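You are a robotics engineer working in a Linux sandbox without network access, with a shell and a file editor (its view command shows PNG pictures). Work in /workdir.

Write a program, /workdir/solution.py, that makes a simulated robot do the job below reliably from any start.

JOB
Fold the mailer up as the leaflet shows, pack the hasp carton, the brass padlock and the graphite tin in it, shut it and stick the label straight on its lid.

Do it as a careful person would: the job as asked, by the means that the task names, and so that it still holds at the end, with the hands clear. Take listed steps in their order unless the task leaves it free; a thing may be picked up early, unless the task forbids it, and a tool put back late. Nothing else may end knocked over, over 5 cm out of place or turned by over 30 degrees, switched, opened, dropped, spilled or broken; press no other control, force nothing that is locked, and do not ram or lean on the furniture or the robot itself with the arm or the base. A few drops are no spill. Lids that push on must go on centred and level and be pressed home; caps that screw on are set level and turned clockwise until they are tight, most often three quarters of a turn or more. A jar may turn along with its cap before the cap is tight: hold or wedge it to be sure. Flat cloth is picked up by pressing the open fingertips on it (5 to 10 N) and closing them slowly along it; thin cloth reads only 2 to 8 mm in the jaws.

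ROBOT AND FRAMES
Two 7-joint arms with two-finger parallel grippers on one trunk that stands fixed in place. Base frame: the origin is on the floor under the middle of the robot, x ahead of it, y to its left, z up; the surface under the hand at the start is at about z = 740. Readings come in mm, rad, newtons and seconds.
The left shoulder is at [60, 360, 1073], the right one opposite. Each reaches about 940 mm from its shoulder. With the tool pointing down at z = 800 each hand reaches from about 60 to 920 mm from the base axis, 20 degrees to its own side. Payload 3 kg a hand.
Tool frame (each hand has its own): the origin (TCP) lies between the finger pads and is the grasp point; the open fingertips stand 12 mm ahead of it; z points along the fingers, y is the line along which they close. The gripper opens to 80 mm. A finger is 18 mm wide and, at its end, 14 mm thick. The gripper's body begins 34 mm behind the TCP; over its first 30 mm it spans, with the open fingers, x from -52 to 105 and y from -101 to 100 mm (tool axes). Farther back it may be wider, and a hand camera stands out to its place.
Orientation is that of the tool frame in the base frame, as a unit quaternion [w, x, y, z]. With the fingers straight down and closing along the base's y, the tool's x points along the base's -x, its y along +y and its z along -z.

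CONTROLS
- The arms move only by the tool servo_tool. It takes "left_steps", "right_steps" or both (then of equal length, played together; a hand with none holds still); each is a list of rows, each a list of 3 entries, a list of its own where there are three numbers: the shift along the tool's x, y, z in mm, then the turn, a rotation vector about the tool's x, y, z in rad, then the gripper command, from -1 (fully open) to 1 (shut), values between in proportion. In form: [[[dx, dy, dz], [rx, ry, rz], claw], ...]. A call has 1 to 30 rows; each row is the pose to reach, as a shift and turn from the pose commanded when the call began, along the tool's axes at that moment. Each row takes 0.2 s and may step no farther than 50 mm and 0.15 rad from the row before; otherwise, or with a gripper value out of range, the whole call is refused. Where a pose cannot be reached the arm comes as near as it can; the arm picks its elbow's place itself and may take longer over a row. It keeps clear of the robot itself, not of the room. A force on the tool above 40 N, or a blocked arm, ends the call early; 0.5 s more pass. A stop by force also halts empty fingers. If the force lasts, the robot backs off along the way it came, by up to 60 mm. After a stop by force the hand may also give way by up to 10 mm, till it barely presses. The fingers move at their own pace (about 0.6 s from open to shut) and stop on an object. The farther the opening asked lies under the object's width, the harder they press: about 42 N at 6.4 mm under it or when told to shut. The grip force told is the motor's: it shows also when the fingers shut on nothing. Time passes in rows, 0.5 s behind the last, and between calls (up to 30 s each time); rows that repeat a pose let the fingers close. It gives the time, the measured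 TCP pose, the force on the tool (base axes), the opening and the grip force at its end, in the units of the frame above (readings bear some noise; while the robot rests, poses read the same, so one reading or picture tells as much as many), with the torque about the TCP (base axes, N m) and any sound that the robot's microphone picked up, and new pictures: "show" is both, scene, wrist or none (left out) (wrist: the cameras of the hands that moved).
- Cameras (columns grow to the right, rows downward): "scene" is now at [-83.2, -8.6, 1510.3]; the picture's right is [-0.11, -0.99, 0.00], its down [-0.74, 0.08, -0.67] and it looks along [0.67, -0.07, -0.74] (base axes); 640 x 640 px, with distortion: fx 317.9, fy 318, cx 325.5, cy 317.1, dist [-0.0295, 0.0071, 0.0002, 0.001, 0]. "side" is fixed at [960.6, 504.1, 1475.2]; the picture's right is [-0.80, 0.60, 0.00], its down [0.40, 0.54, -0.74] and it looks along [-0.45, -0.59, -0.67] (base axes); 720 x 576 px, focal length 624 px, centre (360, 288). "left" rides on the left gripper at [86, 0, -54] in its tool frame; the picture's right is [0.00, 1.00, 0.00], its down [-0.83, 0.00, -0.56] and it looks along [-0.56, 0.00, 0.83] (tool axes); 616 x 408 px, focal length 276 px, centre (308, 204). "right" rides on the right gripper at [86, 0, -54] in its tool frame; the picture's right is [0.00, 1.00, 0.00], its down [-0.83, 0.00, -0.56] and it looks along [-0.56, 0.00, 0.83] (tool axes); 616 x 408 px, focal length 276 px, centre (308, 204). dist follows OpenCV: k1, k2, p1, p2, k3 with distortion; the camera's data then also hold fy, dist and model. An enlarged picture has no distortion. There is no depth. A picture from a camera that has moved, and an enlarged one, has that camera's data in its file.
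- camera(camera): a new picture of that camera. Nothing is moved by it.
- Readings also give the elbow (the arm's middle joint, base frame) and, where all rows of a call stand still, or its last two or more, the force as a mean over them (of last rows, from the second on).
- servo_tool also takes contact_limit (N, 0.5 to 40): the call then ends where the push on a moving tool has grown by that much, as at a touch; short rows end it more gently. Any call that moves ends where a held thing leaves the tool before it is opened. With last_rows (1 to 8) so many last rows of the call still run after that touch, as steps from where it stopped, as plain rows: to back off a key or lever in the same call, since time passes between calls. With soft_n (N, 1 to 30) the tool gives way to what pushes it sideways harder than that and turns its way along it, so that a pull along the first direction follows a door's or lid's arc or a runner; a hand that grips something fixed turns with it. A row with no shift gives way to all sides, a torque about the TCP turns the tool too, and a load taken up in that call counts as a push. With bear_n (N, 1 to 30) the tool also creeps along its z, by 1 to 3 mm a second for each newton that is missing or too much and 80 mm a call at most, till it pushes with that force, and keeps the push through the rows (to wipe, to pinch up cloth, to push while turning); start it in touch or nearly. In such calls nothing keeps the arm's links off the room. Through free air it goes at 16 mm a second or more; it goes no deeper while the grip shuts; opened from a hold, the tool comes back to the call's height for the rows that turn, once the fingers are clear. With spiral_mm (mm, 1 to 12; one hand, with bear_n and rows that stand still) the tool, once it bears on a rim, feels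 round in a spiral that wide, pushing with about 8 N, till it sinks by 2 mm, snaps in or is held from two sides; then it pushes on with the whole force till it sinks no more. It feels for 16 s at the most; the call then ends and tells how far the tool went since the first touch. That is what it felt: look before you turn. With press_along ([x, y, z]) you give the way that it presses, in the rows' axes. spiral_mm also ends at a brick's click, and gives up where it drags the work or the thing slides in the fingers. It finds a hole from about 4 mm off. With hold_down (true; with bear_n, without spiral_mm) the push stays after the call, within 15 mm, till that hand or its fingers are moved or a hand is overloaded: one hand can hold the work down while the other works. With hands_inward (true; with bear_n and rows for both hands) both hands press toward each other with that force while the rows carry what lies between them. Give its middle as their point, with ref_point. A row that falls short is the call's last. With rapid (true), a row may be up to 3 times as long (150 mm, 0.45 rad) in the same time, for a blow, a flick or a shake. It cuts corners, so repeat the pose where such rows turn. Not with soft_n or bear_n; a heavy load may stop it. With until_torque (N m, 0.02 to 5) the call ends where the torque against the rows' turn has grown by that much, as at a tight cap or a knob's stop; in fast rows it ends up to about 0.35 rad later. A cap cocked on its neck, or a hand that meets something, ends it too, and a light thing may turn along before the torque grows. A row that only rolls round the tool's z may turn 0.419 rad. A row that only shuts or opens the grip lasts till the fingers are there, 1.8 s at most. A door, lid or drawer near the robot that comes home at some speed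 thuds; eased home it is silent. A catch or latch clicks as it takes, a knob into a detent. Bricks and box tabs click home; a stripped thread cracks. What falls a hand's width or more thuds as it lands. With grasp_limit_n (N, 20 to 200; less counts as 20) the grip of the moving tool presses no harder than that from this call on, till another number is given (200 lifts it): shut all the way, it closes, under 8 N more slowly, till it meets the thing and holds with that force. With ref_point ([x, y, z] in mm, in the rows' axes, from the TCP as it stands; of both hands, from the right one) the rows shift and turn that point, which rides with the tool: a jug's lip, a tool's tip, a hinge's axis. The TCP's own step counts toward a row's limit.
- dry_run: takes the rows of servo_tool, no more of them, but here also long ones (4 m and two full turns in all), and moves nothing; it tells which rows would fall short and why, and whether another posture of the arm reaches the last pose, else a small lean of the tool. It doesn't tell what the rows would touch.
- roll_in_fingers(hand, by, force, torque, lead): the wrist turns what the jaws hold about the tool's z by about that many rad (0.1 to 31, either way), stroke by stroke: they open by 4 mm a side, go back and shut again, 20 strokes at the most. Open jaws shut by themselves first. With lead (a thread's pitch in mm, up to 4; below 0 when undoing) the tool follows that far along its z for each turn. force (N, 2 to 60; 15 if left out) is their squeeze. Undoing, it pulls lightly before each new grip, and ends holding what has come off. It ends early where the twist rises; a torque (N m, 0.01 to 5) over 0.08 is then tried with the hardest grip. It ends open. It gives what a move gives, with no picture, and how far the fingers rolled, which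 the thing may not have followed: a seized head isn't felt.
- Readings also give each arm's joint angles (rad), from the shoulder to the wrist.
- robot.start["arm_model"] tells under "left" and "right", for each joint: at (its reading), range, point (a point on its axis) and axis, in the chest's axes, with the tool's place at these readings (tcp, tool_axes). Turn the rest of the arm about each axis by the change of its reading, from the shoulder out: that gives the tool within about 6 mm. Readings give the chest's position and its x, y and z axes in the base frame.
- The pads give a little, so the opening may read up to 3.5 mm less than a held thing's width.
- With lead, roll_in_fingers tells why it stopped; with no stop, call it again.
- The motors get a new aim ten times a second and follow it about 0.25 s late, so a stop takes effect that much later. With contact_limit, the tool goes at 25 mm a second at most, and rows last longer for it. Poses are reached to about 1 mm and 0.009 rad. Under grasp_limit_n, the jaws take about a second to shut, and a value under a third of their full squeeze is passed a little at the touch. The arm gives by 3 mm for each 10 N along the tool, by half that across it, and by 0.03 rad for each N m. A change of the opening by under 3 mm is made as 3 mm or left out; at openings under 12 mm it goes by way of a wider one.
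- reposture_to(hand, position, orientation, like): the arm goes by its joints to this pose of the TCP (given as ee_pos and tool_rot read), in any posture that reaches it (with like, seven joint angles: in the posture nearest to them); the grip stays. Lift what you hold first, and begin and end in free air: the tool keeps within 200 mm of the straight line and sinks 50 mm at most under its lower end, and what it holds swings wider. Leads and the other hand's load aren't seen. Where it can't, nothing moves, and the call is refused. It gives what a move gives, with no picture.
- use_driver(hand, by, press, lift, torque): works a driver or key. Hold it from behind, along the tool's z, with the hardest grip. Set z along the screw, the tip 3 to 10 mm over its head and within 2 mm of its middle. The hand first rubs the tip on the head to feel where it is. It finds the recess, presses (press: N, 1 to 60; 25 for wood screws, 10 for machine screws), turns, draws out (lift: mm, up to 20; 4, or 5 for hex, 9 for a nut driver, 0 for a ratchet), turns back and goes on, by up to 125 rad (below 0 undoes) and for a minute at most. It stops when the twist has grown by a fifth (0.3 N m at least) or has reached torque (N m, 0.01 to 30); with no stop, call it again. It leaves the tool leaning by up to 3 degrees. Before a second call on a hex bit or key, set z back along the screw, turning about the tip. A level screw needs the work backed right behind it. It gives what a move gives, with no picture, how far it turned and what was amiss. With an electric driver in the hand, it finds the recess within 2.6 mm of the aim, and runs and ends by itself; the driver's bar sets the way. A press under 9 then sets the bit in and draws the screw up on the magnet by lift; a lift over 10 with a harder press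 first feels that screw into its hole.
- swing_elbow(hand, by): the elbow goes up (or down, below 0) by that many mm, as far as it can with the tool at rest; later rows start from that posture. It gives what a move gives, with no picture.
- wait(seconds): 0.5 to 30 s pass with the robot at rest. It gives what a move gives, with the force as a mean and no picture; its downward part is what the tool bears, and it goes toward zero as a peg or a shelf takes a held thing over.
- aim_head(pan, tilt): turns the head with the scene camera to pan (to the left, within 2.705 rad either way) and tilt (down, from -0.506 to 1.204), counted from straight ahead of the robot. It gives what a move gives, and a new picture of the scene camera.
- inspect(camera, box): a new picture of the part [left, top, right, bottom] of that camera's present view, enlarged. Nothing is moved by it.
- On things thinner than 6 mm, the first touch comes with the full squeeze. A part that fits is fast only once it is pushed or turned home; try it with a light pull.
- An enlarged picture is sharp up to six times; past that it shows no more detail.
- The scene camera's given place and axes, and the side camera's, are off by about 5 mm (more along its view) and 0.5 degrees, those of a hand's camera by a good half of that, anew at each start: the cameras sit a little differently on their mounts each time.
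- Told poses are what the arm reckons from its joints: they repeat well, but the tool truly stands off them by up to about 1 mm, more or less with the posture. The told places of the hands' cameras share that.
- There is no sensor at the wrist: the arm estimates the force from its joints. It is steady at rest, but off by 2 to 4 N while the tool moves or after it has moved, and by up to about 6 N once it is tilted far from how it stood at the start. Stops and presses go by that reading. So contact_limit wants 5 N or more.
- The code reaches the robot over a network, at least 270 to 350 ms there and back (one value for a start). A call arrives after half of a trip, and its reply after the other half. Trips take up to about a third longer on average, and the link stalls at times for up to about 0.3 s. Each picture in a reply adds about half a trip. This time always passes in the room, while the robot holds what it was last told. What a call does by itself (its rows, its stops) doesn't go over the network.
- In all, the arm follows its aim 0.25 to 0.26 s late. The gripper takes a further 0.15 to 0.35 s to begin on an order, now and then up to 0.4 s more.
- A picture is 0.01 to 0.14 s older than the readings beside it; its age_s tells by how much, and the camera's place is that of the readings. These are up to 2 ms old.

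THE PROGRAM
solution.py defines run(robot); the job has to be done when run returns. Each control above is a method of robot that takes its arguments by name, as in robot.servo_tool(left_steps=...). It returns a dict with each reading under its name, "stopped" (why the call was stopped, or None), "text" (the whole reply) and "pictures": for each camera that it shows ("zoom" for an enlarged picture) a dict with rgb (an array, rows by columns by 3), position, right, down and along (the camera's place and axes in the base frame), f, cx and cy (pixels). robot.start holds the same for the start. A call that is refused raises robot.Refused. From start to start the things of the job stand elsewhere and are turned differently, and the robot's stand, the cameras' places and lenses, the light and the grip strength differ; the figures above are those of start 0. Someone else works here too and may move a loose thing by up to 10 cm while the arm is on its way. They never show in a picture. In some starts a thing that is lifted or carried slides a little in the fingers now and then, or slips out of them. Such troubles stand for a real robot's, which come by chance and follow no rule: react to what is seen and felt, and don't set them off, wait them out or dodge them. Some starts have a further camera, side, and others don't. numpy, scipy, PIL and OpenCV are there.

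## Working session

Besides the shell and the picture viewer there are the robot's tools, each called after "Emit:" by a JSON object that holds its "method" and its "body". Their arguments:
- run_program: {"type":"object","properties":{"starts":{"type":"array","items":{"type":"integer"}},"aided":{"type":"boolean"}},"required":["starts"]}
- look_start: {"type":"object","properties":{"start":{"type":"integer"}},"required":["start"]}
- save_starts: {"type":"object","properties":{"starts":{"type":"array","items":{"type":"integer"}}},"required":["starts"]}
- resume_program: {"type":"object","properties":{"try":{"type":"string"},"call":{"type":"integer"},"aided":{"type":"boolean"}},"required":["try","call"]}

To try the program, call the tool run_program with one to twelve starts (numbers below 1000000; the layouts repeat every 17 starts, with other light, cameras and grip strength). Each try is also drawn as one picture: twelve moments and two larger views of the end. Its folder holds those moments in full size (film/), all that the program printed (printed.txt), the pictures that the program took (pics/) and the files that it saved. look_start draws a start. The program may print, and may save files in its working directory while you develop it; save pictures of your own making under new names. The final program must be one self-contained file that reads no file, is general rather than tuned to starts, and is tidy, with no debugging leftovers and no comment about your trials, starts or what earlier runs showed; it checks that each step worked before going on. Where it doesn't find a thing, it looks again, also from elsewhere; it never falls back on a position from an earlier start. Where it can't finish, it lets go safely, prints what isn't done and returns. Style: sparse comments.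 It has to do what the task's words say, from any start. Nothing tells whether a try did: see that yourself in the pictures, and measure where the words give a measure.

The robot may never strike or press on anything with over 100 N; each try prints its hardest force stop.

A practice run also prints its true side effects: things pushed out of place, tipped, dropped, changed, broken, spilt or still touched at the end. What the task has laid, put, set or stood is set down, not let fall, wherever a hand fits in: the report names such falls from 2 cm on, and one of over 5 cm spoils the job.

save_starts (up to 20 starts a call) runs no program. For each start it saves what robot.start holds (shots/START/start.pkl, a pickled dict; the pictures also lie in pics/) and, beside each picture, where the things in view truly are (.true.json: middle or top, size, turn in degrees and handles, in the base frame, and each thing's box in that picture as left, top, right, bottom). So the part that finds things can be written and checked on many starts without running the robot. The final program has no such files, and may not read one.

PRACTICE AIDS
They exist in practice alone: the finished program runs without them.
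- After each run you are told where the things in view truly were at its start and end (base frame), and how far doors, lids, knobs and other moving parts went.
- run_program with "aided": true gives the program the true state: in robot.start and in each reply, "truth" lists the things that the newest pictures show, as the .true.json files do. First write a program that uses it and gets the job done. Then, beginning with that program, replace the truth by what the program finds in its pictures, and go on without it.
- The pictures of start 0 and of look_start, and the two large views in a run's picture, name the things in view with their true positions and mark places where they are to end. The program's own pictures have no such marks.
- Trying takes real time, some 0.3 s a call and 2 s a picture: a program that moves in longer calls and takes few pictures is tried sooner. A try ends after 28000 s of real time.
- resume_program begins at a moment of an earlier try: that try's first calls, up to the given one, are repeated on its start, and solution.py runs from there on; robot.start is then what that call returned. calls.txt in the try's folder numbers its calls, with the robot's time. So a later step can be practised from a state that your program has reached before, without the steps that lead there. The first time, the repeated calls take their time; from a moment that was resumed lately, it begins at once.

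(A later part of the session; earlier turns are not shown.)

Emit:
{"method": "run_program", "body": {"starts": [1,2,4,6,9,10,12,16], "aided": true}}

```text
start 1: the program ran to its end; ended at 869 s after 441 calls; force stops 0; side effects: none; picture: runs/071_start1/film.png
truly, at the start (base frame, mm): mailer middle [511.0, 39.0, 741.0], turned -67.0 degrees; hasp carton middle [586.0, 331.0, 757.0], turned -91.0 degrees; mailer inside top [515.0, 41.0, 743.0], turned -67.0 degrees; brass padlock middle [516.0, 336.0, 757.0], turned -10.0 degrees; graphite tin middle [658.0, 326.0, 757.0], turned -94.0 degrees; label middle [607.0, -278.0, 816.0], turned -83.0 degrees; mailer right front ear middle [480.0, -99.0, 741.0], turned to -0.0 degrees (shut 90.0, open 0.0); mailer right outer wall middle [560.0, -73.0, 741.0], turned to -0.0 degrees (shut 90.0, open 0.0); mailer front wall middle [433.0, 6.0, 741.0], turned to 0.0 degrees (shut 90.0, open 0.0); mailer right wall top middle [573.0, -103.0, 741.0], turned to 0.0 degrees (shut 90.0, open 0.0); mailer right inner wall middle [585.0, -132.0, 741.0], turned to 0.0 degrees (shut 90.0, open 0.0); mailer right back ear middle [634.0, -33.0, 741.0], turned to 0.0 degrees (shut 90.0, open 0.0); mailer back wall middle [590.0, 73.0, 741.0], turned to -0.0 degrees (shut 90.0, open 0.0); mailer left front ear middle [389.0, 112.0, 741.0], turned to -0.0 degrees (shut 90.0, open 0.0); mailer left outer wall middle [463.0, 152.0, 741.0], turned to -0.0 degrees (shut 90.0, open 0.0); label feeder middle [665.0, -270.0, 777.0], turned -83.0 degrees
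truly, at the end (base frame, mm): mailer middle [530.0, -16.0, 741.0], turned -72.0 degrees; hasp carton middle [541.0, -65.0, 751.0], turned 18.0 degrees; mailer inside top [534.0, -14.0, 743.0], turned -72.0 degrees; brass padlock middle [502.0, 25.0, 751.0], turned 105.0 degrees; graphite tin middle [535.0, -20.0, 751.0], turned -122.0 degrees; label middle [607.0, -278.0, 816.0], turned -83.0 degrees; label feeder middle [665.0, -270.0, 777.0], turned -83.0 degrees; mailer right lid wing middle [554.0, -94.0, 820.0], turned to 88.8 degrees (shut 90.0, open 0.0); mailer right wall top middle [557.0, -102.0, 800.0], turned to 88.9 degrees (shut 90.0, open 0.0); mailer right back ear middle [587.0, -92.0, 769.0], turned to 89.5 degrees (shut 90.0, open 0.0); order board middle [586.0, 331.0, 744.0], turned -94.0 degrees; mailer right outer wall middle [558.0, -105.0, 771.0], turned to 89.5 degrees (shut 90.0, open 0.0); mailer right inner wall middle [556.0, -98.0, 771.0], turned to 90.4 degrees (shut 90.0, open 0.0); mailer right front ear middle [527.0, -111.0, 769.0], turned to 89.5 degrees (shut 90.0, open 0.0); mailer left lid wing middle [504.0, 63.0, 820.0], turned to 88.3 degrees (shut 90.0, open 0.0); mailer left wall top middle [502.0, 70.0, 800.0], turned to 88.7 degrees (shut 90.0, open 0.0)
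truly, parts that move: mailer right front ear turns from 90 (shut) to 0 (open) degrees: -0 at the start, -2 to 143.3 on the way, 89.5 at the end; mailer right outer wall turns from 90 (shut) to 0 (open) degrees: -0 at the start, -0 to 90.4 on the way, 89.5 at the end; mailer front wall turns from 90 (shut) to 0 (open) degrees: 0 at the start, 0 to 135.4 on the way, 89.7 at the end; mailer right wall top turns from 90 (shut) to 0 (open) degrees: 0 at the start, 0 to 98.1 on the way, 88.9 at the end; mailer right inner wall turns from 90 (shut) to 0 (open) degrees: 0 at the start, 0 to 110.8 on the way, 90.4 at the end; mailer right back ear turns from 90 (shut) to 0 (open) degrees: 0 at the start, -1.1 to 144.4 on the way, 89.5 at the end; mailer back wall turns from 90 (shut) to 0 (open) degrees: -0 at the start, -0.2 to 138.3 on the way, 90.8 at the end; mailer left front ear turns from 90 (shut) to 0 (open) degrees: -0 at the start, -0.1 to 149.4 on the way, 89.5 at the end

start 2: the program ran to its end; ended at 976 s after 508 calls; force stops 0; side effects: none; picture: runs/071_start2/film.png
truly, at the start (base frame, mm): mailer middle [496.0, -60.0, 741.0], turned -76.0 degrees; hasp carton middle [592.0, 235.0, 757.0], turned 83.0 degrees; mailer inside top [500.0, -59.0, 743.0], turned -76.0 degrees; brass padlock middle [661.0, 222.0, 757.0], turned 164.0 degrees; graphite tin middle [521.0, 247.0, 757.0], turned 80.0 degrees; label middle [518.0, -470.0, 816.0], turned -71.0 degrees; order board middle [592.0, 235.0, 744.0], turned 80.0 degrees; mailer left inner wall middle [451.0, 121.0, 741.0], turned to 0.0 degrees (shut 90.0, open 0.0); mailer left wall top middle [459.0, 90.0, 741.0], turned to 0.0 degrees (shut 90.0, open 0.0); mailer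 left back ear middle [550.0, 71.0, 741.0], turned to 0.0 degrees (shut 90.0, open 0.0); mailer left outer wall middle [467.0, 58.0, 741.0], turned to -0.0 degrees (shut 90.0, open 0.0); mailer right wall top middle [534.0, -211.0, 741.0], turned to 0.0 degrees (shut 90.0, open 0.0); mailer right outer wall middle [526.0, -179.0, 741.0], turned to -0.0 degrees (shut 90.0, open 0.0); mailer right inner wall middle [542.0, -241.0, 741.0], turned to 0.0 degrees (shut 90.0, open 0.0); mailer right front ear middle [443.0, -192.0, 741.0], turned to -0.0 degrees (shut 90.0, open 0.0); mailer left lid wing middle [636.0, 81.0, 741.0], turned to 0.0 degrees (shut 90.0, open 0.0)
truly, at the end (base frame, mm): mailer middle [532.0, -66.0, 741.0], turned -77.0 degrees; hasp carton middle [543.0, -114.0, 751.0], turned -167.0 degrees; mailer inside top [536.0, -65.0, 743.0], turned -77.0 degrees; brass padlock middle [528.0, -19.0, 751.0], turned -78.0 degrees; graphite tin middle [533.0, -70.0, 751.0], turned 49.0 degrees; label middle [535.0, -85.0, 799.0], turned -76.0 degrees; label feeder middle [572.0, -451.0, 777.0], turned -71.0 degrees; order board middle [592.0, 235.0, 744.0], turned 80.0 degrees; mailer right wall top middle [552.0, -154.0, 800.0], turned to 88.9 degrees (shut 90.0, open 0.0); mailer left wall top middle [511.0, 22.0, 800.0], turned to 87.8 degrees (shut 90.0, open 0.0); mailer right front ear middle [521.0, -161.0, 769.0], turned to 89.5 degrees (shut 90.0, open 0.0); mailer right outer wall middle [553.0, -157.0, 771.0], turned to 89.5 degrees (shut 90.0, open 0.0); mailer left back ear middle [542.0, 29.0, 769.0], turned to 89.5 degrees (shut 90.0, open 0.0); mailer left outer wall middle [511.0, 26.0, 771.0], turned to 89.5 degrees (shut 90.0, open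 0.0); mailer right lid wing middle [551.0, -146.0, 776.0], turned to 88.9 degrees (shut 90.0, open 0.0); mailer right inner wall middle [551.0, -150.0, 771.0], turned to 90.4 degrees (shut 90.0, open 0.0)
truly, parts that move: mailer left inner wall turns from 90 (shut) to 0 (open) degrees: 0 at the start, 0 to 109.4 on the way, 91.4 at the end; mailer left wall top turns from 90 (shut) to 0 (open) degrees: 0 at the start, 0 to 99.5 on the way, 87.8 at the end; mailer left back ear turns from 90 (shut) to 0 (open) degrees: 0 at the start, -2.7 to 144 on the way, 89.5 at the end; mailer left outer wall turns from 90 (shut) to 0 (open) degrees: -0 at the start, -0 to 90.4 on the way, 89.5 at the end; mailer right wall top turns from 90 (shut) to 0 (open) degrees: 0 at the start, 0 to 99.2 on the way, 88.9 at the end; mailer right outer wall turns from 90 (shut) to 0 (open) degrees: -0 at the start, -0 to 90.4 on the way, 89.5 at the end; mailer right inner wall turns from 90 (shut) to 0 (open) degrees: 0 at the start, 0 to 106.8 on the way, 90.4 at the end; mailer right front ear turns from 90 (shut) to 0 (open) degrees: -0 at the start, -4.1 to 141 on the way, 89.5 at the end

start 4: the program ran to its end; ended at 934 s after 484 calls; force stops 0; side effects: none; picture: runs/071_start4/film.png
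truly, at the start (base frame, mm): mailer middle [526.0, -49.0, 741.0], turned -117.0 degrees; hasp carton middle [583.0, 289.0, 757.0], turned -86.0 degrees; mailer inside top [529.0, -51.0, 743.0], turned -117.0 degrees; brass padlock middle [513.0, 289.0, 757.0], turned -5.0 degrees; graphite tin middle [655.0, 290.0, 757.0], turned -89.0 degrees; label middle [567.0, -361.0, 816.0], turned -115.0 degrees; order board middle [583.0, 289.0, 744.0], turned -89.0 degrees; mailer right outer wall middle [470.0, -158.0, 741.0], turned to -0.0 degrees (shut 90.0, open 0.0); mailer right wall top middle [455.0, -187.0, 741.0], turned to 0.0 degrees (shut 90.0, open 0.0); mailer right back ear middle [549.0, -189.0, 741.0], turned to 0.0 degrees (shut 90.0, open 0.0); mailer right front ear middle [399.0, -113.0, 741.0], turned to -0.0 degrees (shut 90.0, open 0.0); mailer back wall middle [602.0, -88.0, 741.0], turned to -0.0 degrees (shut 90.0, open 0.0); mailer front wall middle [450.0, -10.0, 741.0], turned to 0.0 degrees (shut 90.0, open 0.0); mailer right inner wall middle [441.0, -215.0, 741.0], turned to 0.0 degrees (shut 90.0, open 0.0); mailer left inner wall middle [611.0, 117.0, 741.0], turned to 0.0 degrees (shut 90.0, open 0.0); mailer right lid wing middle [631.0, -218.0, 741.0], turned to 0.0 degrees (shut 90.0, open 0.0)
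truly, at the end (base frame, mm): mailer middle [502.0, -68.0, 741.0], turned -89.0 degrees; hasp carton middle [500.0, -118.0, 751.0], turned -1.0 degrees; mailer inside top [506.0, -68.0, 743.0], turned -89.0 degrees; brass padlock middle [489.0, -22.0, 751.0], turned 91.0 degrees; graphite tin middle [504.0, -70.0, 751.0], turned -118.0 degrees; label middle [504.0, -89.0, 799.0], turned -87.0 degrees; label feeder middle [619.0, -385.0, 777.0], turned -115.0 degrees; order board middle [583.0, 289.0, 744.0], turned -89.0 degrees; mailer left wall top middle [500.0, 22.0, 800.0], turned to 83.1 degrees (shut 90.0, open 0.0); mailer right wall top middle [504.0, -158.0, 800.0], turned to 76.6 degrees (shut 90.0, open 0.0); mailer left outer wall middle [500.0, 25.0, 771.0], turned to 89.6 degrees (shut 90.0, open 0.0); mailer right outer wall middle [504.0, -162.0, 771.0], turned to 89.7 degrees (shut 90.0, open 0.0); mailer left lid wing middle [502.0, 14.0, 776.0], turned to 89.0 degrees (shut 90.0, open 0.0); mailer left inner wall middle [500.0, 18.0, 772.0], turned to 96.1 degrees (shut 90.0, open 0.0); mailer right inner wall middle [504.0, -155.0, 773.0], turned to 102.5 degrees (shut 90.0, open 0.0); mailer right lid wing middle [505.0, -151.0, 776.0], turned to 89.0 degrees (shut 90.0, open 0.0)
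truly, parts that move: mailer right outer wall turns from 90 (shut) to 0 (open) degrees: -0 at the start, -0 to 90.4 on the way, 89.7 at the end; mailer right wall top turns from 90 (shut) to 0 (open) degrees: 0 at the start, 0 to 98.6 on the way, 76.6 at the end; mailer right back ear turns from 90 (shut) to 0 (open) degrees: 0 at the start, -1.3 to 141.8 on the way, 89.5 at the end; mailer right front ear turns from 90 (shut) to 0 (open) degrees: -0 at the start, -3.4 to 146.5 on the way, 89.5 at the end; mailer back wall turns from 90 (shut) to 0 (open) degrees: -0 at the start, -0.2 to 135.4 on the way, 89.9 at the end; mailer front wall turns from 90 (shut) to 0 (open) degrees: 0 at the start, 0 to 136.3 on the way, 88.8 at the end; mailer right inner wall turns from 90 (shut) to 0 (open) degrees: 0 at the start, 0 to 113.9 on the way, 102.5 at the end; mailer left inner wall turns from 90 (shut) to 0 (open) degrees: 0 at the start, 0 to 109.5 on the way, 96.1 at the end

start 6: the program ran to its end; ended at 935 s after 477 calls; force stops 1, the hardest at 40 N; side effects: none; picture: runs/071_start6/film.png
truly, at the start (base frame, mm): mailer middle [514.0, -155.0, 741.0], turned -68.0 degrees; hasp carton middle [624.0, 150.0, 757.0], turned -93.0 degrees; mailer inside top [517.0, -153.0, 743.0], turned -68.0 degrees; brass padlock middle [555.0, 159.0, 757.0], turned -12.0 degrees; graphite tin middle [696.0, 142.0, 757.0], turned -96.0 degrees; label middle [523.0, -520.0, 816.0], turned -101.0 degrees; mailer left inner wall middle [445.0, 18.0, 741.0], turned to 0.0 degrees (shut 90.0, open 0.0); mailer left wall top middle [456.0, -11.0, 741.0], turned to 0.0 degrees (shut 90.0, open 0.0); mailer right front ear middle [478.0, -293.0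, 741.0], turned to -0.0 degrees (shut 90.0, open 0.0); mailer left back ear middle [549.0, -17.0, 741.0], turned to 0.0 degrees (shut 90.0, open 0.0); mailer left outer wall middle [468.0, -41.0, 741.0], turned to -0.0 degrees (shut 90.0, open 0.0); order board middle [624.0, 150.0, 744.0], turned -96.0 degrees; mailer front wall middle [434.0, -186.0, 741.0], turned to 0.0 degrees (shut 90.0, open 0.0); mailer right outer wall middle [559.0, -269.0, 741.0], turned to -0.0 degrees (shut 90.0, open 0.0); mailer right wall top middle [571.0, -299.0, 741.0], turned to 0.0 degrees (shut 90.0, open 0.0); mailer left lid wing middle [634.0, 4.0, 741.0], turned to 0.0 degrees (shut 90.0, open 0.0)
truly, at the end (base frame, mm): mailer middle [479.0, -174.0, 741.0], turned -89.0 degrees; hasp carton middle [479.0, -222.0, 751.0], turned 2.0 degrees; mailer inside top [483.0, -174.0, 743.0], turned -89.0 degrees; brass padlock middle [469.0, -127.0, 751.0], turned 91.0 degrees; graphite tin middle [491.0, -169.0, 751.0], turned -132.0 degrees; label middle [479.0, -192.0, 799.0], turned -88.0 degrees; label feeder middle [580.0, -531.0, 777.0], turned -101.0 degrees; order board middle [624.0, 150.0, 744.0], turned -96.0 degrees; mailer right wall top middle [481.0, -264.0, 800.0], turned to 89.9 degrees (shut 90.0, open 0.0); mailer left wall top middle [477.0, -84.0, 800.0], turned to 88.9 degrees (shut 90.0, open 0.0); mailer right outer wall middle [481.0, -268.0, 771.0], turned to 89.5 degrees (shut 90.0, open 0.0); mailer left outer wall middle [477.0, -81.0, 771.0], turned to 89.5 degrees (shut 90.0, open 0.0); mailer right lid wing middle [481.0, -257.0, 776.0], turned to 88.9 degrees (shut 90.0, open 0.0); mailer right front ear middle [449.0, -265.0, 769.0], turned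 to 89.5 degrees (shut 90.0, open 0.0); mailer left lid wing middle [477.0, -92.0, 776.0], turned to 88.9 degrees (shut 90.0, open 0.0); mailer right inner wall middle [481.0, -261.0, 771.0], turned to 89.4 degrees (shut 90.0, open 0.0)
truly, parts that move: mailer left inner wall turns from 90 (shut) to 0 (open) degrees: 0 at the start, 0 to 106.2 on the way, 90.4 at the end; mailer left wall top turns from 90 (shut) to 0 (open) degrees: 0 at the start, 0 to 99.3 on the way, 88.9 at the end; mailer right front ear turns from 90 (shut) to 0 (open) degrees: -0 at the start, -3.5 to 147.8 on the way, 89.5 at the end; mailer left back ear turns from 90 (shut) to 0 (open) degrees: 0 at the start, -4.5 to 143.8 on the way, 89.5 at the end; mailer left outer wall turns from 90 (shut) to 0 (open) degrees: -0 at the start, -0 to 90.4 on the way, 89.5 at the end; mailer front wall turns from 90 (shut) to 0 (open) degrees: 0 at the start, 0 to 136.4 on the way, 89.5 at the end; mailer right outer wall turns from 90 (shut) to 0 (open) degrees: -0 at the start, -0 to 90.4 on the way, 89.5 at the end; mailer right wall top turns from 90 (shut) to 0 (open) degrees: 0 at the start, 0 to 98.8 on the way, 89.9 at the end

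start 9: the program ran to its end; ended at 946 s after 488 calls; force stops 0; side effects: none; picture: runs/071_start9/film.png
truly, at the start (base frame, mm): mailer middle [503.0, -142.0, 741.0], turned -110.0 degrees; hasp carton middle [538.0, 185.0, 757.0], turned -90.0 degrees; mailer inside top [506.0, -143.0, 743.0], turned -110.0 degrees; brass padlock middle [468.0, 190.0, 757.0], turned -9.0 degrees; graphite tin middle [609.0, 182.0, 757.0], turned -93.0 degrees; label middle [539.0, -468.0, 816.0], turned -121.0 degrees; mailer right back ear middle [543.0, -278.0, 741.0], turned to 0.0 degrees (shut 90.0, open 0.0); mailer right lid wing middle [628.0, -297.0, 741.0], turned to 0.0 degrees (shut 90.0, open 0.0); mailer right wall top middle [450.0, -288.0, 741.0], turned to 0.0 degrees (shut 90.0, open 0.0); mailer right outer wall middle [461.0, -257.0, 741.0], turned to -0.0 degrees (shut 90.0, open 0.0); mailer right inner wall middle [440.0, -318.0, 741.0], turned to 0.0 degrees (shut 90.0, open 0.0); label feeder middle [589.0, -498.0, 777.0], turned -121.0 degrees; mailer back wall middle [583.0, -171.0, 741.0], turned to -0.0 degrees (shut 90.0, open 0.0); mailer lid middle [662.0, -199.0, 741.0], turned to -0.0 degrees (shut 90.0, open 0.0); mailer right front ear middle [385.0, -222.0, 741.0], turned to -0.0 degrees (shut 90.0, open 0.0); mailer tuck flap middle [738.0, -226.0, 741.0], turned to -0.0 degrees (shut 90.0, open 0.0)
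truly, at the end (base frame, mm): mailer middle [506.0, -132.0, 741.0], turned -91.0 degrees; hasp carton middle [503.0, -179.0, 751.0], turned 0.0 degrees; mailer inside top [510.0, -132.0, 743.0], turned -91.0 degrees; brass padlock middle [496.0, -86.0, 751.0], turned 90.0 degrees; graphite tin middle [509.0, -135.0, 751.0], turned -137.0 degrees; label middle [507.0, -152.0, 799.0], turned -90.0 degrees; label feeder middle [589.0, -497.0, 777.0], turned -122.0 degrees; order board middle [538.0, 185.0, 744.0], turned -93.0 degrees; mailer right wall top middle [505.0, -222.0, 800.0], turned to 88.9 degrees (shut 90.0, open 0.0); mailer left wall top middle [507.0, -42.0, 800.0], turned to 89.3 degrees (shut 90.0, open 0.0); mailer right outer wall middle [505.0, -225.0, 771.0], turned to 89.5 degrees (shut 90.0, open 0.0); mailer left outer wall middle [507.0, -38.0, 771.0], turned to 89.5 degrees (shut 90.0, open 0.0); mailer right lid wing middle [506.0, -214.0, 776.0], turned to 88.9 degrees (shut 90.0, open 0.0); mailer right inner wall middle [505.0, -218.0, 771.0], turned to 90.4 degrees (shut 90.0, open 0.0); mailer right front ear middle [473.0, -222.0, 769.0], turned to 89.5 degrees (shut 90.0, open 0.0); mailer right back ear middle [536.0, -222.0, 769.0], turned to 89.5 degrees (shut 90.0, open 0.0)
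truly, parts that move: mailer right back ear turns from 90 (shut) to 0 (open) degrees: 0 at the start, -1.1 to 146.1 on the way, 89.5 at the end; mailer right lid wing turns from 90 (shut) to 0 (open) degrees: 0 at the start, 0 to 155 on the way, 88.9 at the end; mailer right wall top turns from 90 (shut) to 0 (open) degrees: 0 at the start, 0 to 99 on the way, 88.9 at the end; mailer right outer wall turns from 90 (shut) to 0 (open) degrees: -0 at the start, -0 to 90.4 on the way, 89.5 at the end; mailer right inner wall turns from 90 (shut) to 0 (open) degrees: 0 at the start, 0 to 109.7 on the way, 90.4 at the end; mailer back wall turns from 90 (shut) to 0 (open) degrees: -0 at the start, -0.3 to 138.5 on the way, 90.9 at the end; mailer lid turns from 90 (shut) to 0 (open) degrees: -0 at the start, -56.2 to 91.5 on the way, 91.5 at the end; mailer right front ear turns from 90 (shut) to 0 (open) degrees: -0 at the start, -2.7 to 146.6 on the way, 89.5 at the end

start 10: the program ran to its end; ended at 896 s after 461 calls; force stops 0; side effects: none; picture: runs/071_start10/film.png
truly, at the start (base frame, mm): mailer middle [574.0, -125.0, 741.0], turned -61.0 degrees; hasp carton middle [682.0, 243.0, 757.0], turned -107.0 degrees; mailer inside top [578.0, -123.0, 743.0], turned -61.0 degrees; brass padlock middle [617.0, 268.0, 757.0], turned -26.0 degrees; graphite tin middle [750.0, 218.0, 757.0], turned -110.0 degrees; label middle [565.0, -455.0, 816.0], turned -67.0 degrees; label feeder middle [618.0, -433.0, 777.0], turned -67.0 degrees; mailer right inner wall middle [665.0, -288.0, 741.0], turned to 0.0 degrees (shut 90.0, open 0.0); mailer right wall top middle [650.0, -260.0, 741.0], turned to 0.0 degrees (shut 90.0, open 0.0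); mailer right front ear middle [557.0, -266.0, 741.0], turned to -0.0 degrees (shut 90.0, open 0.0); mailer right outer wall middle [634.0, -232.0, 741.0], turned to -0.0 degrees (shut 90.0, open 0.0); mailer right back ear middle [704.0, -184.0, 741.0], turned to 0.0 degrees (shut 90.0, open 0.0); mailer front wall middle [500.0, -166.0, 741.0], turned to 0.0 degrees (shut 90.0, open 0.0); mailer back wall middle [649.0, -83.0, 741.0], turned to -0.0 degrees (shut 90.0, open 0.0); mailer right lid wing middle [773.0, -132.0, 741.0], turned to 0.0 degrees (shut 90.0, open 0.0); mailer left inner wall middle [483.0, 38.0, 741.0], turned to 0.0 degrees (shut 90.0, open 0.0)
truly, at the end (base frame, mm): mailer middle [562.0, -53.0, 741.0], turned -76.0 degrees; hasp carton middle [571.0, -103.0, 751.0], turned 15.0 degrees; mailer inside top [566.0, -53.0, 743.0], turned -76.0 degrees; brass padlock middle [539.0, -12.0, 751.0], turned 104.0 degrees; graphite tin middle [562.0, -59.0, 751.0], turned -50.0 degrees; label middle [565.0, -455.0, 816.0], turned -67.0 degrees; label feeder middle [618.0, -433.0, 777.0], turned -67.0 degrees; mailer right lid wing middle [583.0, -133.0, 820.0], turned to 89.3 degrees (shut 90.0, open 0.0); mailer right wall top middle [585.0, -141.0, 800.0], turned to 88.7 degrees (shut 90.0, open 0.0); mailer right back ear middle [615.0, -133.0, 769.0], turned to 89.5 degrees (shut 90.0, open 0.0); mailer right outer wall middle [586.0, -144.0, 771.0], turned to 89.5 degrees (shut 90.0, open 0.0); mailer right inner wall middle [584.0, -137.0, 771.0], turned to 90.6 degrees (shut 90.0, open 0.0); mailer right front ear middle [554.0, -149.0, 769.0], turned to 89.5 degrees (shut 90.0, open 0.0); mailer left lid wing middle [542.0, 27.0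, 820.0], turned to 88.1 degrees (shut 90.0, open 0.0); mailer lid middle [576.0, -50.0, 836.0], turned to 48.2 degrees (shut 90.0, open 0.0); mailer left wall top middle [540.0, 34.0, 800.0], turned to 88.1 degrees (shut 90.0, open 0.0)
truly, parts that move: mailer right inner wall turns from 90 (shut) to 0 (open) degrees: 0 at the start, 0 to 109.8 on the way, 90.6 at the end; mailer right wall top turns from 90 (shut) to 0 (open) degrees: 0 at the start, 0 to 98.2 on the way, 88.7 at the end; mailer right front ear turns from 90 (shut) to 0 (open) degrees: -0 at the start, -3.8 to 143.6 on the way, 89.5 at the end; mailer right outer wall turns from 90 (shut) to 0 (open) degrees: -0 at the start, -0 to 90.5 on the way, 89.5 at the end; mailer right back ear turns from 90 (shut) to 0 (open) degrees: 0 at the start, -1.3 to 144.2 on the way, 89.5 at the end; mailer front wall turns from 90 (shut) to 0 (open) degrees: 0 at the start, 0 to 136.5 on the way, 89.7 at the end; mailer back wall turns from 90 (shut) to 0 (open) degrees: -0 at the start, -0.2 to 136.2 on the way, 90.8 at the end; mailer right lid wing turns from 90 (shut) to 0 (open) degrees: 0 at the start, 0 to 156 on the way, 89.3 at the end

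start 12: the program ran to its end; ended at 231 s after 130 calls; force stops 0; side effects: none; picture: runs/071_start12/film.png
truly, at the start (base frame, mm): mailer middle [456.0, -176.0, 741.0], turned -119.0 degrees; hasp carton middle [454.0, 197.0, 757.0], turned 96.0 degrees; mailer inside top [459.0, -178.0, 743.0], turned -119.0 degrees; brass padlock middle [524.0, 199.0, 757.0], turned 177.0 degrees; graphite tin middle [382.0, 194.0, 757.0], turned 93.0 degrees; label middle [461.0, -478.0, 816.0], turned -102.0 degrees; label feeder middle [518.0, -489.0, 777.0], turned -102.0 degrees; mailer right lid wing middle [553.0, -350.0, 741.0], turned to 0.0 degrees (shut 90.0, open 0.0); mailer right back ear middle [473.0, -318.0, 741.0], turned to 0.0 degrees (shut 90.0, open 0.0); order board middle [454.0, 197.0, 744.0], turned 93.0 degrees; mailer left inner wall middle [548.0, -14.0, 741.0], turned to 0.0 degrees (shut 90.0, open 0.0); mailer lid middle [603.0, -260.0, 741.0], turned to -0.0 degrees (shut 90.0, open 0.0); mailer tuck flap middle [673.0, -299.0, 741.0], turned to -0.0 degrees (shut 90.0, open 0.0); mailer left wall top middle [532.0, -41.0, 741.0], turned to 0.0 degrees (shut 90.0, open 0.0); mailer back wall middle [530.0, -218.0, 741.0], turned to -0.0 degrees (shut 90.0, open 0.0); mailer right outer wall middle [396.0, -283.0, 741.0], turned to -0.0 degrees (shut 90.0, open 0.0)
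truly, at the end (base frame, mm): mailer middle [369.0, -176.0, 742.0], turned -89.0 degrees; hasp carton middle [454.0, 197.0, 757.0], turned 96.0 degrees; mailer inside top [373.0, -176.0, 743.0], turned -89.0 degrees; brass padlock middle [524.0, 199.0, 757.0], turned 177.0 degrees; graphite tin middle [382.0, 194.0, 757.0], turned 93.0 degrees; label middle [461.0, -478.0, 816.0], turned -102.0 degrees; label feeder middle [518.0, -489.0, 777.0], turned -102.0 degrees; order board middle [454.0, 197.0, 744.0], turned 93.0 degrees; mailer right inner wall middle [370.0, -362.0, 742.0], turned to 0.0 degrees (shut 90.0, open 0.0); mailer left inner wall middle [367.0, 11.0, 742.0], turned to 0.0 degrees (shut 90.0, open 0.0); mailer right wall top middle [370.0, -331.0, 742.0], turned to -0.0 degrees (shut 90.0, open 0.0); mailer left wall top middle [367.0, -21.0, 742.0], turned to 0.0 degrees (shut 90.0, open 0.0); mailer left back ear middle [452.0, -60.0, 742.0], turned to 0.0 degrees (shut 90.0, open 0.0); mailer right back ear middle [454.0, -290.0, 742.0], turned to 0.0 degrees (shut 90.0, open 0.0); mailer right outer wall middle [370.0, -298.0, 742.0], turned to 0.0 degrees (shut 90.0, open 0.0); mailer left outer wall middle [368.0, -53.0, 742.0], turned to 0.0 degrees (shut 90.0, open 0.0)
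truly, parts that move: mailer right lid wing turns from 90 (shut) to 0 (open) degrees: 0 at the start, 0 to 0 on the way, 0 at the end; mailer right back ear turns from 90 (shut) to 0 (open) degrees: 0 at the start, 0 to 0 on the way, 0 at the end; mailer left inner wall turns from 90 (shut) to 0 (open) degrees: 0 at the start, 0 to 0 on the way, 0 at the end; mailer lid turns from 90 (shut) to 0 (open) degrees: -0 at the start, -0 to -0 on the way, -0 at the end; mailer tuck flap turns from 90 (shut) to 0 (open) degrees: -0 at the start, -0 to -0 on the way, -0 at the end; mailer left wall top turns from 90 (shut) to 0 (open) degrees: 0 at the start, 0 to 0 on the way, 0 at the end; mailer back wall turns from 90 (shut) to 0 (open) degrees: -0 at the start, -0 to -0 on the way, 0 at the end; mailer right outer wall turns from 90 (shut) to 0 (open) degrees: -0 at the start, -0 to -0 on the way, 0 at the end

start 16: the program ran to its end; ended at 867 s after 460 calls; force stops 0; side effects: none; picture: runs/071_start16/film.png
truly, at the start (base frame, mm): mailer middle [541.0, -78.0, 741.0], turned -81.0 degrees; hasp carton middle [680.0, 253.0, 757.0], turned -69.0 degrees; mailer inside top [545.0, -78.0, 743.0], turned -81.0 degrees; brass padlock middle [613.0, 232.0, 757.0], turned 12.0 degrees; graphite tin middle [749.0, 275.0, 757.0], turned -72.0 degrees; label middle [675.0, -374.0, 816.0], turned -122.0 degrees; mailer right back ear middle [641.0, -179.0, 741.0], turned to 0.0 degrees (shut 90.0, open 0.0); mailer right lid wing middle [725.0, -155.0, 741.0], turned to 0.0 degrees (shut 90.0, open 0.0); mailer right wall top middle [564.0, -231.0, 741.0], turned to 0.0 degrees (shut 90.0, open 0.0); mailer right outer wall middle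 [559.0, -199.0, 741.0], turned to -0.0 degrees (shut 90.0, open 0.0); mailer right inner wall middle [569.0, -263.0, 741.0], turned to 0.0 degrees (shut 90.0, open 0.0); mailer back wall middle [625.0, -65.0, 741.0], turned to -0.0 degrees (shut 90.0, open 0.0); label feeder middle [725.0, -405.0, 777.0], turned -122.0 degrees; order board middle [680.0, 253.0, 744.0], turned -72.0 degrees; mailer lid middle [708.0, -53.0, 741.0], turned to -0.0 degrees (shut 90.0, open 0.0); mailer right front ear middle [475.0, -204.0, 741.0], turned to -0.0 degrees (shut 90.0, open 0.0)
truly, at the end (base frame, mm): mailer middle [520.0, -37.0, 741.0], turned -35.0 degrees; hasp carton middle [555.0, -73.0, 751.0], turned 48.0 degrees; mailer inside top [522.0, -34.0, 743.0], turned -35.0 degrees; brass padlock middle [476.0, -9.0, 751.0], turned 136.0 degrees; graphite tin middle [526.0, -34.0, 751.0], turned -69.0 degrees; label middle [675.0, -374.0, 816.0], turned -122.0 degrees; mailer right lid wing middle [586.0, -87.0, 814.0], turned to 88.0 degrees (shut 90.0, open 0.0); mailer right wall top middle [593.0, -89.0, 800.0], turned to 90.0 degrees (shut 90.0, open 0.0); mailer tuck flap middle [489.0, -81.0, 878.0], turned to -5.8 degrees (shut 90.0, open 0.0); mailer right front ear middle [575.0, -115.0, 769.0], turned to 89.5 degrees (shut 90.0, open 0.0); label feeder middle [725.0, -405.0, 777.0], turned -122.0 degrees; mailer right outer wall middle [596.0, -91.0, 771.0], turned to 89.5 degrees (shut 90.0, open 0.0); mailer right inner wall middle [590.0, -87.0, 771.0], turned to 89.3 degrees (shut 90.0, open 0.0); mailer right back ear middle [611.0, -64.0, 769.0], turned to 89.5 degrees (shut 90.0, open 0.0); mailer lid middle [526.0, -28.0, 831.0], turned to 54.4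 degrees (shut 90.0, open 0.0); order board middle [680.0, 253.0, 744.0], turned -72.0 degrees
truly, parts that move: mailer right back ear turns from 90 (shut) to 0 (open) degrees: 0 at the start, -1 to 146.6 on the way, 89.5 at the end; mailer right lid wing turns from 90 (shut) to 0 (open) degrees: 0 at the start, 0 to 150.6 on the way, 88 at the end; mailer right wall top turns from 90 (shut) to 0 (open) degrees: 0 at the start, 0 to 98.7 on the way, 90 at the end; mailer right outer wall turns from 90 (shut) to 0 (open) degrees: -0 at the start, -0 to 90.5 on the way, 89.5 at the end; mailer right inner wall turns from 90 (shut) to 0 (open) degrees: 0 at the start, 0 to 99.6 on the way, 89.3 at the end; mailer back wall turns from 90 (shut) to 0 (open) degrees: -0 at the start, -0.3 to 138.6 on the way, 90.9 at the end; mailer lid turns from 90 (shut) to 0 (open) degrees: -0 at the start, -55.3 to 88.7 on the way, 54.4 at the end; mailer right front ear turns from 90 (shut) to 0 (open) degrees: -0 at the start, -3.9 to 147.2 on the way, 89.5 at the end
```

```bash
cd /workdir; ./sm 071 170 2
```

```text
## runs/071_start1: == FAILED shut the lid
the lid does not stay shut
the right hand fell short of a pose
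the right hand fell short of a pose
the right hand fell short of a pose
the right hand fell short of a pose
the right hand fell short of a pose
the right hand fell short of a pose
the right hand fell short of a pose
the right hand fell short of a pose
== FAILED shut the lid
== end [530.0, -16.0, 741.0] 18 0 LLW=88 LWT=89 RFE=90 RBE=90 RLW=89 ROW=90 RWT=89 RIW=90 label [  -7.7 -273.    76. ] -11 hasp  [ -4.7 -50.   11. ] -90 brass [-14.   47.
  fit[405] fit:773<look:780<shut:1266 len 391 share 0.26 moved 45 0.3s err [-15.4  -1.3   0.5] -10.0  BAD
  fit[405] fit:773<look:780<shut:1266 len 519 share 0.35 moved 50 0.3s err [-13.4  -2.2   0.5] -8.6  BAD
## runs/071_start2: == DONE t975 real 1658
the lid does not stay shut
== end [532.0, -66.0, 741.0] 13 0 LBE=90 LOW=90 LWT=88 RFE=90 RLW=89 ROW=90 RWT=89 RIW=90 label [ -1.4 -19.2  59. ] 1 hasp  [ -0.1 -49.2  11. ] -90 brass [ 6.7 46.7 11. ]
  fit[121] fit:773<look_in_hand:797<fold_ears:1036 len 824 share 0.88 moved 10 0.2s err [ 0.8  4.2 -0.2] -1.5 tilt 21/21 ROW=11/2 RWT=2/10 RIW=3/9 BAD
## runs/071_start4: == DONE t932 real 1517
== end [502.0, -68.0, 741.0] 1 0 LLW=89 LOW=90 LWT=83 LIW=96 RLW=89 ROW=90 RWT=77 RIW=102 label [  1.6 -21.   59. ] 2 hasp  [ -2.9 -50.   11. ] 88 brass [-12.2  46.2  11.
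  fit[251] fit:773<look_in_hand:797<tip:914 len 1865 share 0.99 moved 14 0.3s err [-0.5 -1.6  0.1] 3.1 tilt 27/27 LFE=86/77 RWT=97/74 RIW=91/105 BAD
## runs/071_start6: == DONE t933 real 1529
stopped in row 6 (right hand): the force on the tool passed its limit at 40 N (the readings are from after the stop); the commanded pose is now the measured one
== end [479.0, -174.0, 741.0] 1 0 LLW=89 LOW=90 LWT=89 RFE=90 RLW=89 ROW=90 RWT=90 RIW=89 label [ -0.3 -18.   59. ] 1 hasp  [ -0.8 -48.   11. ] -89 brass [-9.2 47.2 11. ]
## runs/071_start9: == DONE t944 real 1549
the mailer slipped in the fingers
== end [506.0, -132.0, 741.0] -1 0 LOW=90 LWT=89 RFE=90 RBE=90 RLW=89 ROW=90 RWT=89 RIW=90 label [  1.3 -20.   59. ] 1 hasp  [ -2.2 -47.   11. ] -89 brass [-10.8  45.8  1
  fit[114] fit:773<look_in_hand:797<tip:914 len 587 share 0.51 moved 9 0.3s err [-1.5  8.4 38.2] 0.7 tilt 27/11 FW=90/84 BW=63/70 RFE=4/-1 RBE=8/-1 RLW=12/0 ROW=18/2 RIW=
  fit[181] fit:773<look_in_hand:797<fold_ears:1036 len 908 share 0.99 moved 2 0.2s err [ 0.   0.4 -0.6] -2.2 tilt 26/26 LBE=89/84 LWT=1/6 RWT=2/8 BAD
## runs/071_start10: == FAILED shut the lid
the lid does not stay shut
the right hand fell short of a pose
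the right hand fell short of a pose
the right hand fell short of a pose
the right hand fell short of a pose
the right hand fell short of a pose
the right hand fell short of a pose
the right hand fell short of a pose
the right hand fell short of a pose
== FAILED shut the lid
== end [562.0, -53.0, 741.0] 14 0 L=48 LLW=88 LWT=88 RFE=90 RBE=90 RLW=89 ROW=90 RWT=89 RIW=91 label [ -94.3 -390.8   76. ] 9 hasp  [ -3.4 -50.7  11. ] -89 brass [-12.4  
  fit[426] fit:773<look:780<shut:1266 len 452 share 0.31 moved 45 0.2s err [-10.7  -1.2   0.5] -7.8  BAD
  fit[426] fit:773<look:780<shut:1266 len 531 share 0.36 moved 60 0.2s err [-3.7 -1.6  0.5] -3.3 LOW=84/90 BAD
## runs/071_start12: == FAILED fold the front wall
the left hand fell short of a pose
the left hand fell short of a pose
the left hand fell short of a pose
the left hand fell short of a pose
the left hand fell short of a pose
== FAILED fold the front wall
== end [369.0, -176.0, 742.0] 1 0  label [  86.7 -303.6   76. ] -13 hasp  [ 91.5 371.5  17. ] 5 brass [161.5 372.2  17. ] 86 graph [ 19.5 369.7  17. ] 2
## runs/071_start16: == FAILED shut the lid
the graphite tin slipped from the fingers
the lid does not stay shut
the right hand fell short of a pose
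the right hand fell short of a pose
the right hand fell short of a pose
the right hand fell short of a pose
the right hand fell short of a pose
the right hand fell short of a pose
the right hand fell short of a pose
the right hand fell short of a pose
== FAILED shut the lid
== end [520.0, -37.0, 741.0] 55 0 L=54 TF=-6 RFE=90 RBE=90 RLW=88 ROW=90 RWT=90 RIW=89 label [-187.1 -320.3   76. ] -87 hasp  [ -9.4 -49.3  11. ] 83 brass [-2.3 52.1 11. 
  fit[420] fit:773<look:780<shut:1266 len 55 share 0.10 moved 22 0.3s err [-32.3 -39.9   0.5] -55.4 L=90/54 TF=90/-6 BAD
  fit[420] fit:773<look:780<shut:1266 len 122 share 0.20 moved 24 0.3s err [-36.2 -43.7   0.5] -56.4 L=69/54 TF=82/-6 BAD
```

```bash
cd /workdir
for s in 1 10 16 2 4 9; do n=$(grep '^== 15' runs/071_start$s/log.txt | sed -E 's/.*call ([0-9]+).*/\1/'); echo "#### $s $n"; ./lv 071_start$s $((n+3)) $((n+22)) 400 | grep -v fit | sed -E 's/ (L|R)(FE|BE|OW|WT|IW)=[0-9]+//g; s/ w [0-9. ]+\|/ |/; s/shut://' | cut -c1-130; done
```

```text
#### 1 375
 .[378] t740 approach:872<1248 F 1 3 | [487, -34, 741] 1 0 L=-28 TF=51 LLW=88 RLW=89
 .[382] t743 1251 F 1 2 | [487, -34, 741] 1 0 L=-28 TF=51 LLW=88 RLW=89
 .[383] t748 1252 F 2 3 | [487, -34, 741] 1 0 BW=91 L=43 TF=59 LLW=88 RLW=89
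 .[384] t749 1253 F 3 3 | [487, -34, 741] 1 0 BW=91 L=47 TF=70 LLW=88 RLW=89
 .[385] t752 1254 F 4 5 | [487, -34, 741] 1 0 BW=91 L=47 TF=69 LLW=88 RLW=89
 .[386] t754 1256 F 3 5 | [487, -34, 741] 1 0 BW=91 L=50 TF=82 LLW=88 RLW=89
 .[387] t755 1256 F 5 5 | [487, -34, 741] 1 0 BW=91 L=53 TF=94 LLW=88 RLW=89
 .[388] t757 1256 F 6 5 | [487, -34, 741] 1 0 BW=91 L=55 TF=111 LLW=88 RLW=89
 .[389] t758 1256 F 4 5 | [487, -34, 741] 1 0 BW=91 L=60 TF=111 LLW=88 RLW=89
 .[390] t760 1256 F 5 5 | [487, -34, 741] 1 0 BW=91 L=68 TF=108 LLW=88 RLW=89
 .[391] t762 1257 F 3 3 | [486, -34, 741] 1 0 BW=91 L=58 TF=97 LLW=88 RLW=89
 ![392] t763 1258 F 1 3 w 63.7 49.8 row 2 the held thing left | [485, -34, 741] 1 0 BW=91 L=38 TF=62 LLW=88 RLW=89
 .[393] t764 1258 F 1 3 | [485, -34, 741] 1 0 BW=91 L=38 TF=62 LLW=88 RLW=89
 .[394] t767 1259 F 1 3 | [485, -34, 741] 1 0 L=38 TF=62 LLW=88 RLW=89
 .[395] t771 1260 F 2 2 | [523, -17, 741] 19 0 L=62 TF=69 LLW=88 RLW=89
 .[396] t774 1261 F 2 2 | [530, -16, 741] 18 0 L=81 TF=72 LLW=89 RLW=89
#### 10 396
 .[399] t768 approach:872<1248 F 2 1 | [519, -68, 741] 0 0 L=-28 TF=52 LLW=88 RLW=89
 .[403] t771 1251 F 2 1 | [519, -68, 741] 0 0 L=-28 TF=52 LLW=88 RLW=89
 .[404] t776 1252 F 3 2 | [519, -68, 741] 0 0 BW=91 L=42 TF=61 LLW=88 RLW=89
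 .[405] t777 1253 F 4 3 | [519, -68, 741] 0 0 BW=91 L=46 TF=72 LLW=88 RLW=89
 .[406] t781 1254 F 5 2 | [519, -68, 741] 0 0 BW=91 L=47 TF=71 LLW=88 RLW=89
 .[407] t782 1256 F 4 2 | [520, -68, 741] 0 0 BW=91 L=50 TF=81 LLW=88 RLW=89
 .[408] t784 1256 F 5 3 | [520, -68, 741] 0 0 BW=91 L=52 TF=94 LLW=88 RLW=89
 .[409] t785 1256 F 7 3 | [521, -68, 741] 0 0 BW=91 L=54 TF=109 LLW=88 RLW=89
 .[410] t787 1256 F 5 4 | [521, -68, 741] 0 0 BW=91 L=60 TF=109 LLW=88 RLW=89
 .[411] t788 1256 F 3 4 | [521, -68, 741] 0 0 BW=91 L=67 TF=106 LLW=88 RLW=89
 .[412] t790 1257 F 2 2 | [520, -69, 741] 0 0 BW=91 L=59 TF=95 LLW=88 RLW=89
 ![413] t792 1258 F 2 2 w 64.3 49.6 row 2 the held thing left | [519, -68, 741] 0 0 BW=91 L=39 TF=61 LLW=88 RLW=89
 .[414] t792 1258 F 1 2 | [519, -68, 741] 0 0 BW=91 L=38 TF=61 LLW=88 RLW=89
 .[415] t796 1259 F 2 3 | [519, -68, 741] 0 0 L=38 TF=61 LLW=88 RLW=89
 .[416] t799 1260 F 2 3 | [557, -54, 741] 16 0 L=60 TF=70 LLW=88 RLW=89
 .[417] t802 1261 F 3 2 | [562, -54, 741] 14 0 L=80 TF=73 LLW=89 RLW=89
#### 16 390
 .[393] t731 approach:872<1248 F 1 2 | [514, -88, 741] 0 0 L=-28 TF=52 LLW=89 RLW=86
 .[397] t734 1251 F 2 1 | [514, -88, 741] 0 0 L=-28 TF=52 LLW=89 RLW=86
 .[398] t738 1252 F 2 2 | [514, -88, 741] 0 0 BW=91 L=43 TF=60 LLW=89 RLW=87
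 .[399] t740 1253 F 2 2 | [514, -88, 741] 0 0 BW=91 L=46 TF=69 LLW=89 RLW=88
 .[400] t744 1254 F 3 3 | [513, -88, 741] 0 0 BW=91 L=46 TF=70 LLW=89 RLW=88
 .[401] t745 1256 F 3 2 | [513, -88, 741] 0 0 BW=91 L=50 TF=81 LLW=89 RLW=88
 .[402] t746 1256 F 4 3 | [513, -88, 741] 0 0 BW=91 L=52 TF=95 LLW=89 RLW=88
 .[403] t748 1256 F 4 3 | [513, -88, 741] 0 0 BW=91 L=54 TF=110 LLW=89 RLW=88
 .[404] t749 1256 F 4 4 | [513, -88, 741] 0 0 BW=91 L=59 TF=111 LLW=89 RLW=88
 .[405] t750 1256 F 4 4 | [513, -89, 741] 0 0 BW=91 L=66 TF=110 LLW=89 RLW=88
 .[406] t753 1257 F 3 1 | [509, -89, 741] 0 0 BW=91 L=56 TF=62 LLW=89 RLW=88
 .[407] t754 1258 F 2 2 | [508, -89, 741] 0 0 BW=91 L=36 TF=62 LLW=89 RLW=86
 .[408] t757 1259 F 2 1 | [508, -89, 741] 0 0 L=36 TF=62 LLW=89 RLW=86
 ![409] t759 1260 F 1 2 w 59.7 49.8 row 5 the held thing left | [518, -79, 742] 14 0 L=44 TF=43 LLW=89 RLW=88
 .[410] t762 1260 F 3 2 | [516, -46, 741] 52 0 L=68 TF=-15 LLW=88 RLW=88
 .[411] t765 1261 F 6 2 | [520, -38, 741] 54 0 L=89 TF=-35 LLW=89 RLW=89
#### 2 393
 .[396] t752 approach:872<1248 F 3 1 | [493, -78, 741] 1 0 L=-27 TF=52 LLW=88 RLW=87
 .[400] t756 1251 F 3 1 | [493, -78, 741] 1 0 L=-27 TF=52 LLW=88 RLW=87
 .[401] t760 1252 F 3 1 | [493, -78, 742] 1 0 BW=91 L=43 TF=57 LLW=88 RLW=87
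 .[402] t762 1253 F 3 1 | [493, -78, 741] 1 0 BW=91 L=47 TF=68 LLW=88 RLW=88
 .[403] t765 1254 F 4 5 | [493, -78, 741] 1 0 BW=91 L=46 TF=68 LLW=88 RLW=88
 .[404] t766 1256 F 3 5 | [493, -78, 741] 1 0 BW=91 L=49 TF=80 LLW=88 RLW=88
 .[405] t768 1256 F 4 5 | [493, -78, 741] 1 0 BW=91 L=52 TF=93 LLW=88 RLW=88
 .[406] t769 1256 F 5 5 | [493, -78, 741] 1 0 BW=91 L=53 TF=108 LLW=88 RLW=88
 .[407] t771 1256 F 3 6 | [493, -78, 741] 1 0 BW=91 L=59 TF=109 LLW=88 RLW=88
 .[408] t772 1256 F 2 5 | [493, -78, 741] 1 0 BW=91 L=66 TF=107 LLW=88 RLW=88
 .[409] t774 1257 F 3 4 | [492, -77, 741] 1 0 BW=91 L=57 TF=96 LLW=88 RLW=88
 .[410] t775 1258 F 2 3 | [491, -77, 741] 1 0 BW=91 L=37 TF=61 LLW=88 RLW=87
 .[411] t778 1259 F 4 3 | [491, -77, 741] 1 0 L=37 TF=61 LLW=88 RLW=87
 .[412] t782 1260 F 2 2 | [526, -65, 741] 15 0 L=59 TF=74 LLW=88 RLW=88
 .[413] t785 1261 F 2 2 | [533, -64, 741] 13 0 L=78 TF=77 LLW=89 RLW=89
 .[415] t792 1263 F 2 2 | [534, -64, 741] 13 0 L=47 TF=61 LLW=88 RLW=88
#### 4 403
 .[406] t778 approach:872<1248 F 1 3 | [500, -68, 741] 1 0 L=-27 TF=52 LLW=88 RLW=89
 .[410] t781 1251 F 2 2 | [500, -68, 741] 1 0 L=-27 TF=52 LLW=88 RLW=89
 .[411] t786 1252 F 3 3 | [500, -68, 741] 1 0 BW=91 L=43 TF=60 LLW=88 RLW=89
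 .[412] t787 1253 F 3 3 | [500, -68, 741] 1 0 BW=91 L=47 TF=71 LLW=88 RLW=89
 .[413] t791 1254 F 3 3 | [500, -68, 741] 1 0 BW=91 L=47 TF=71 LLW=88 RLW=89
 .[414] t792 1256 F 4 3 | [500, -68, 741] 1 0 BW=91 L=50 TF=81 LLW=88 RLW=89
 .[415] t793 1256 F 4 3 | [501, -68, 741] 1 0 BW=91 L=53 TF=92 LLW=88 RLW=89
 .[416] t795 1256 F 9 3 | [501, -68, 741] 1 0 BW=91 L=55 TF=108 LLW=88 RLW=89
 .[417] t796 1256 F 4 3 | [501, -68, 741] 1 0 BW=91 L=61 TF=108 LLW=88 RLW=89
 .[418] t798 1256 F 6 3 | [501, -68, 741] 1 0 BW=91 L=68 TF=106 LLW=88 RLW=89
 .[419] t800 1257 F 2 3 | [500, -68, 741] 1 0 BW=91 L=67 TF=104 LLW=88 RLW=89
 .[420] t801 1258 F 1 3 | [500, -68, 741] 1 0 FW=89 BW=91 L=67 TF=104 LLW=88 RLW=89
 .[421] t804 1259 F 2 1 | [500, -68, 741] 1 0 FW=89 L=66 TF=104 LLW=88 RLW=89
 .[422] t808 1260 F 3 3 | [500, -68, 741] 1 0 FW=89 L=68 TF=102 LLW=88 RLW=89
 .[423] t811 1261 F 3 2 | [501, -68, 741] 1 0 FW=89 L=90 TF=89 LLW=89 RLW=89
 .[425] t818 1263 F 3 1 | [501, -68, 741] 1 0 FW=89 L=90 TF=89 LLW=89 RLW=89
#### 9 408
 .[411] t786 approach:872<1248 F 1 2 | [503, -130, 741] -1 0 L=-28 TF=52 LLW=88 RLW=89
 .[415] t789 1251 F 2 1 | [503, -130, 741] -1 0 L=-28 TF=52 LLW=88 RLW=89
 .[416] t794 1252 F 2 2 | [503, -130, 741] -1 0 FW=91 BW=91 L=44 TF=59 LLW=88 RLW=89
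 .[417] t795 1253 F 2 2 | [503, -130, 741] -1 0 FW=91 BW=91 L=48 TF=69 LLW=88 RLW=89
 .[418] t799 1254 F 2 1 | [503, -130, 741] -1 0 FW=91 BW=91 L=48 TF=69 LLW=88 RLW=89
 .[419] t801 1256 F 5 1 | [505, -130, 741] -1 0 FW=91 BW=91 L=52 TF=79 LLW=88 RLW=89
 .[420] t802 1256 F 5 1 | [505, -131, 741] -1 0 FW=91 BW=91 L=54 TF=89 LLW=88 RLW=89
 .[421] t803 1256 F 5 1 | [505, -131, 741] -1 0 FW=91 BW=91 L=56 TF=107 LLW=88 RLW=89
 .[422] t805 1256 F 5 1 | [505, -131, 741] -1 0 FW=91 BW=91 L=61 TF=106 LLW=88 RLW=89
 .[423] t806 1256 F 5 1 | [505, -131, 741] -1 0 BW=91 L=68 TF=104 LLW=88 RLW=89
 .[424] t808 1257 F 3 1 | [504, -131, 741] -1 0 BW=91 L=67 TF=104 LLW=88 RLW=89
 .[425] t809 1258 F 1 2 | [504, -131, 741] -1 0 BW=91 L=67 TF=104 LLW=88 RLW=89
 .[426] t813 1259 F 1 2 | [504, -131, 741] -1 0 L=67 TF=104 LLW=88 RLW=89
 .[427] t816 1260 F 5 1 | [505, -131, 741] -1 0 FW=89 L=69 TF=102 LLW=88 RLW=89
 .[428] t819 1261 F 3 1 | [506, -131, 741] -1 0 FW=89 L=92 TF=88 LLW=89 RLW=89
 .[430] t827 1263 F 2 1 | [506, -131, 741] -1 0 FW=89 L=92 TF=88 LLW=89 RLW=89
```

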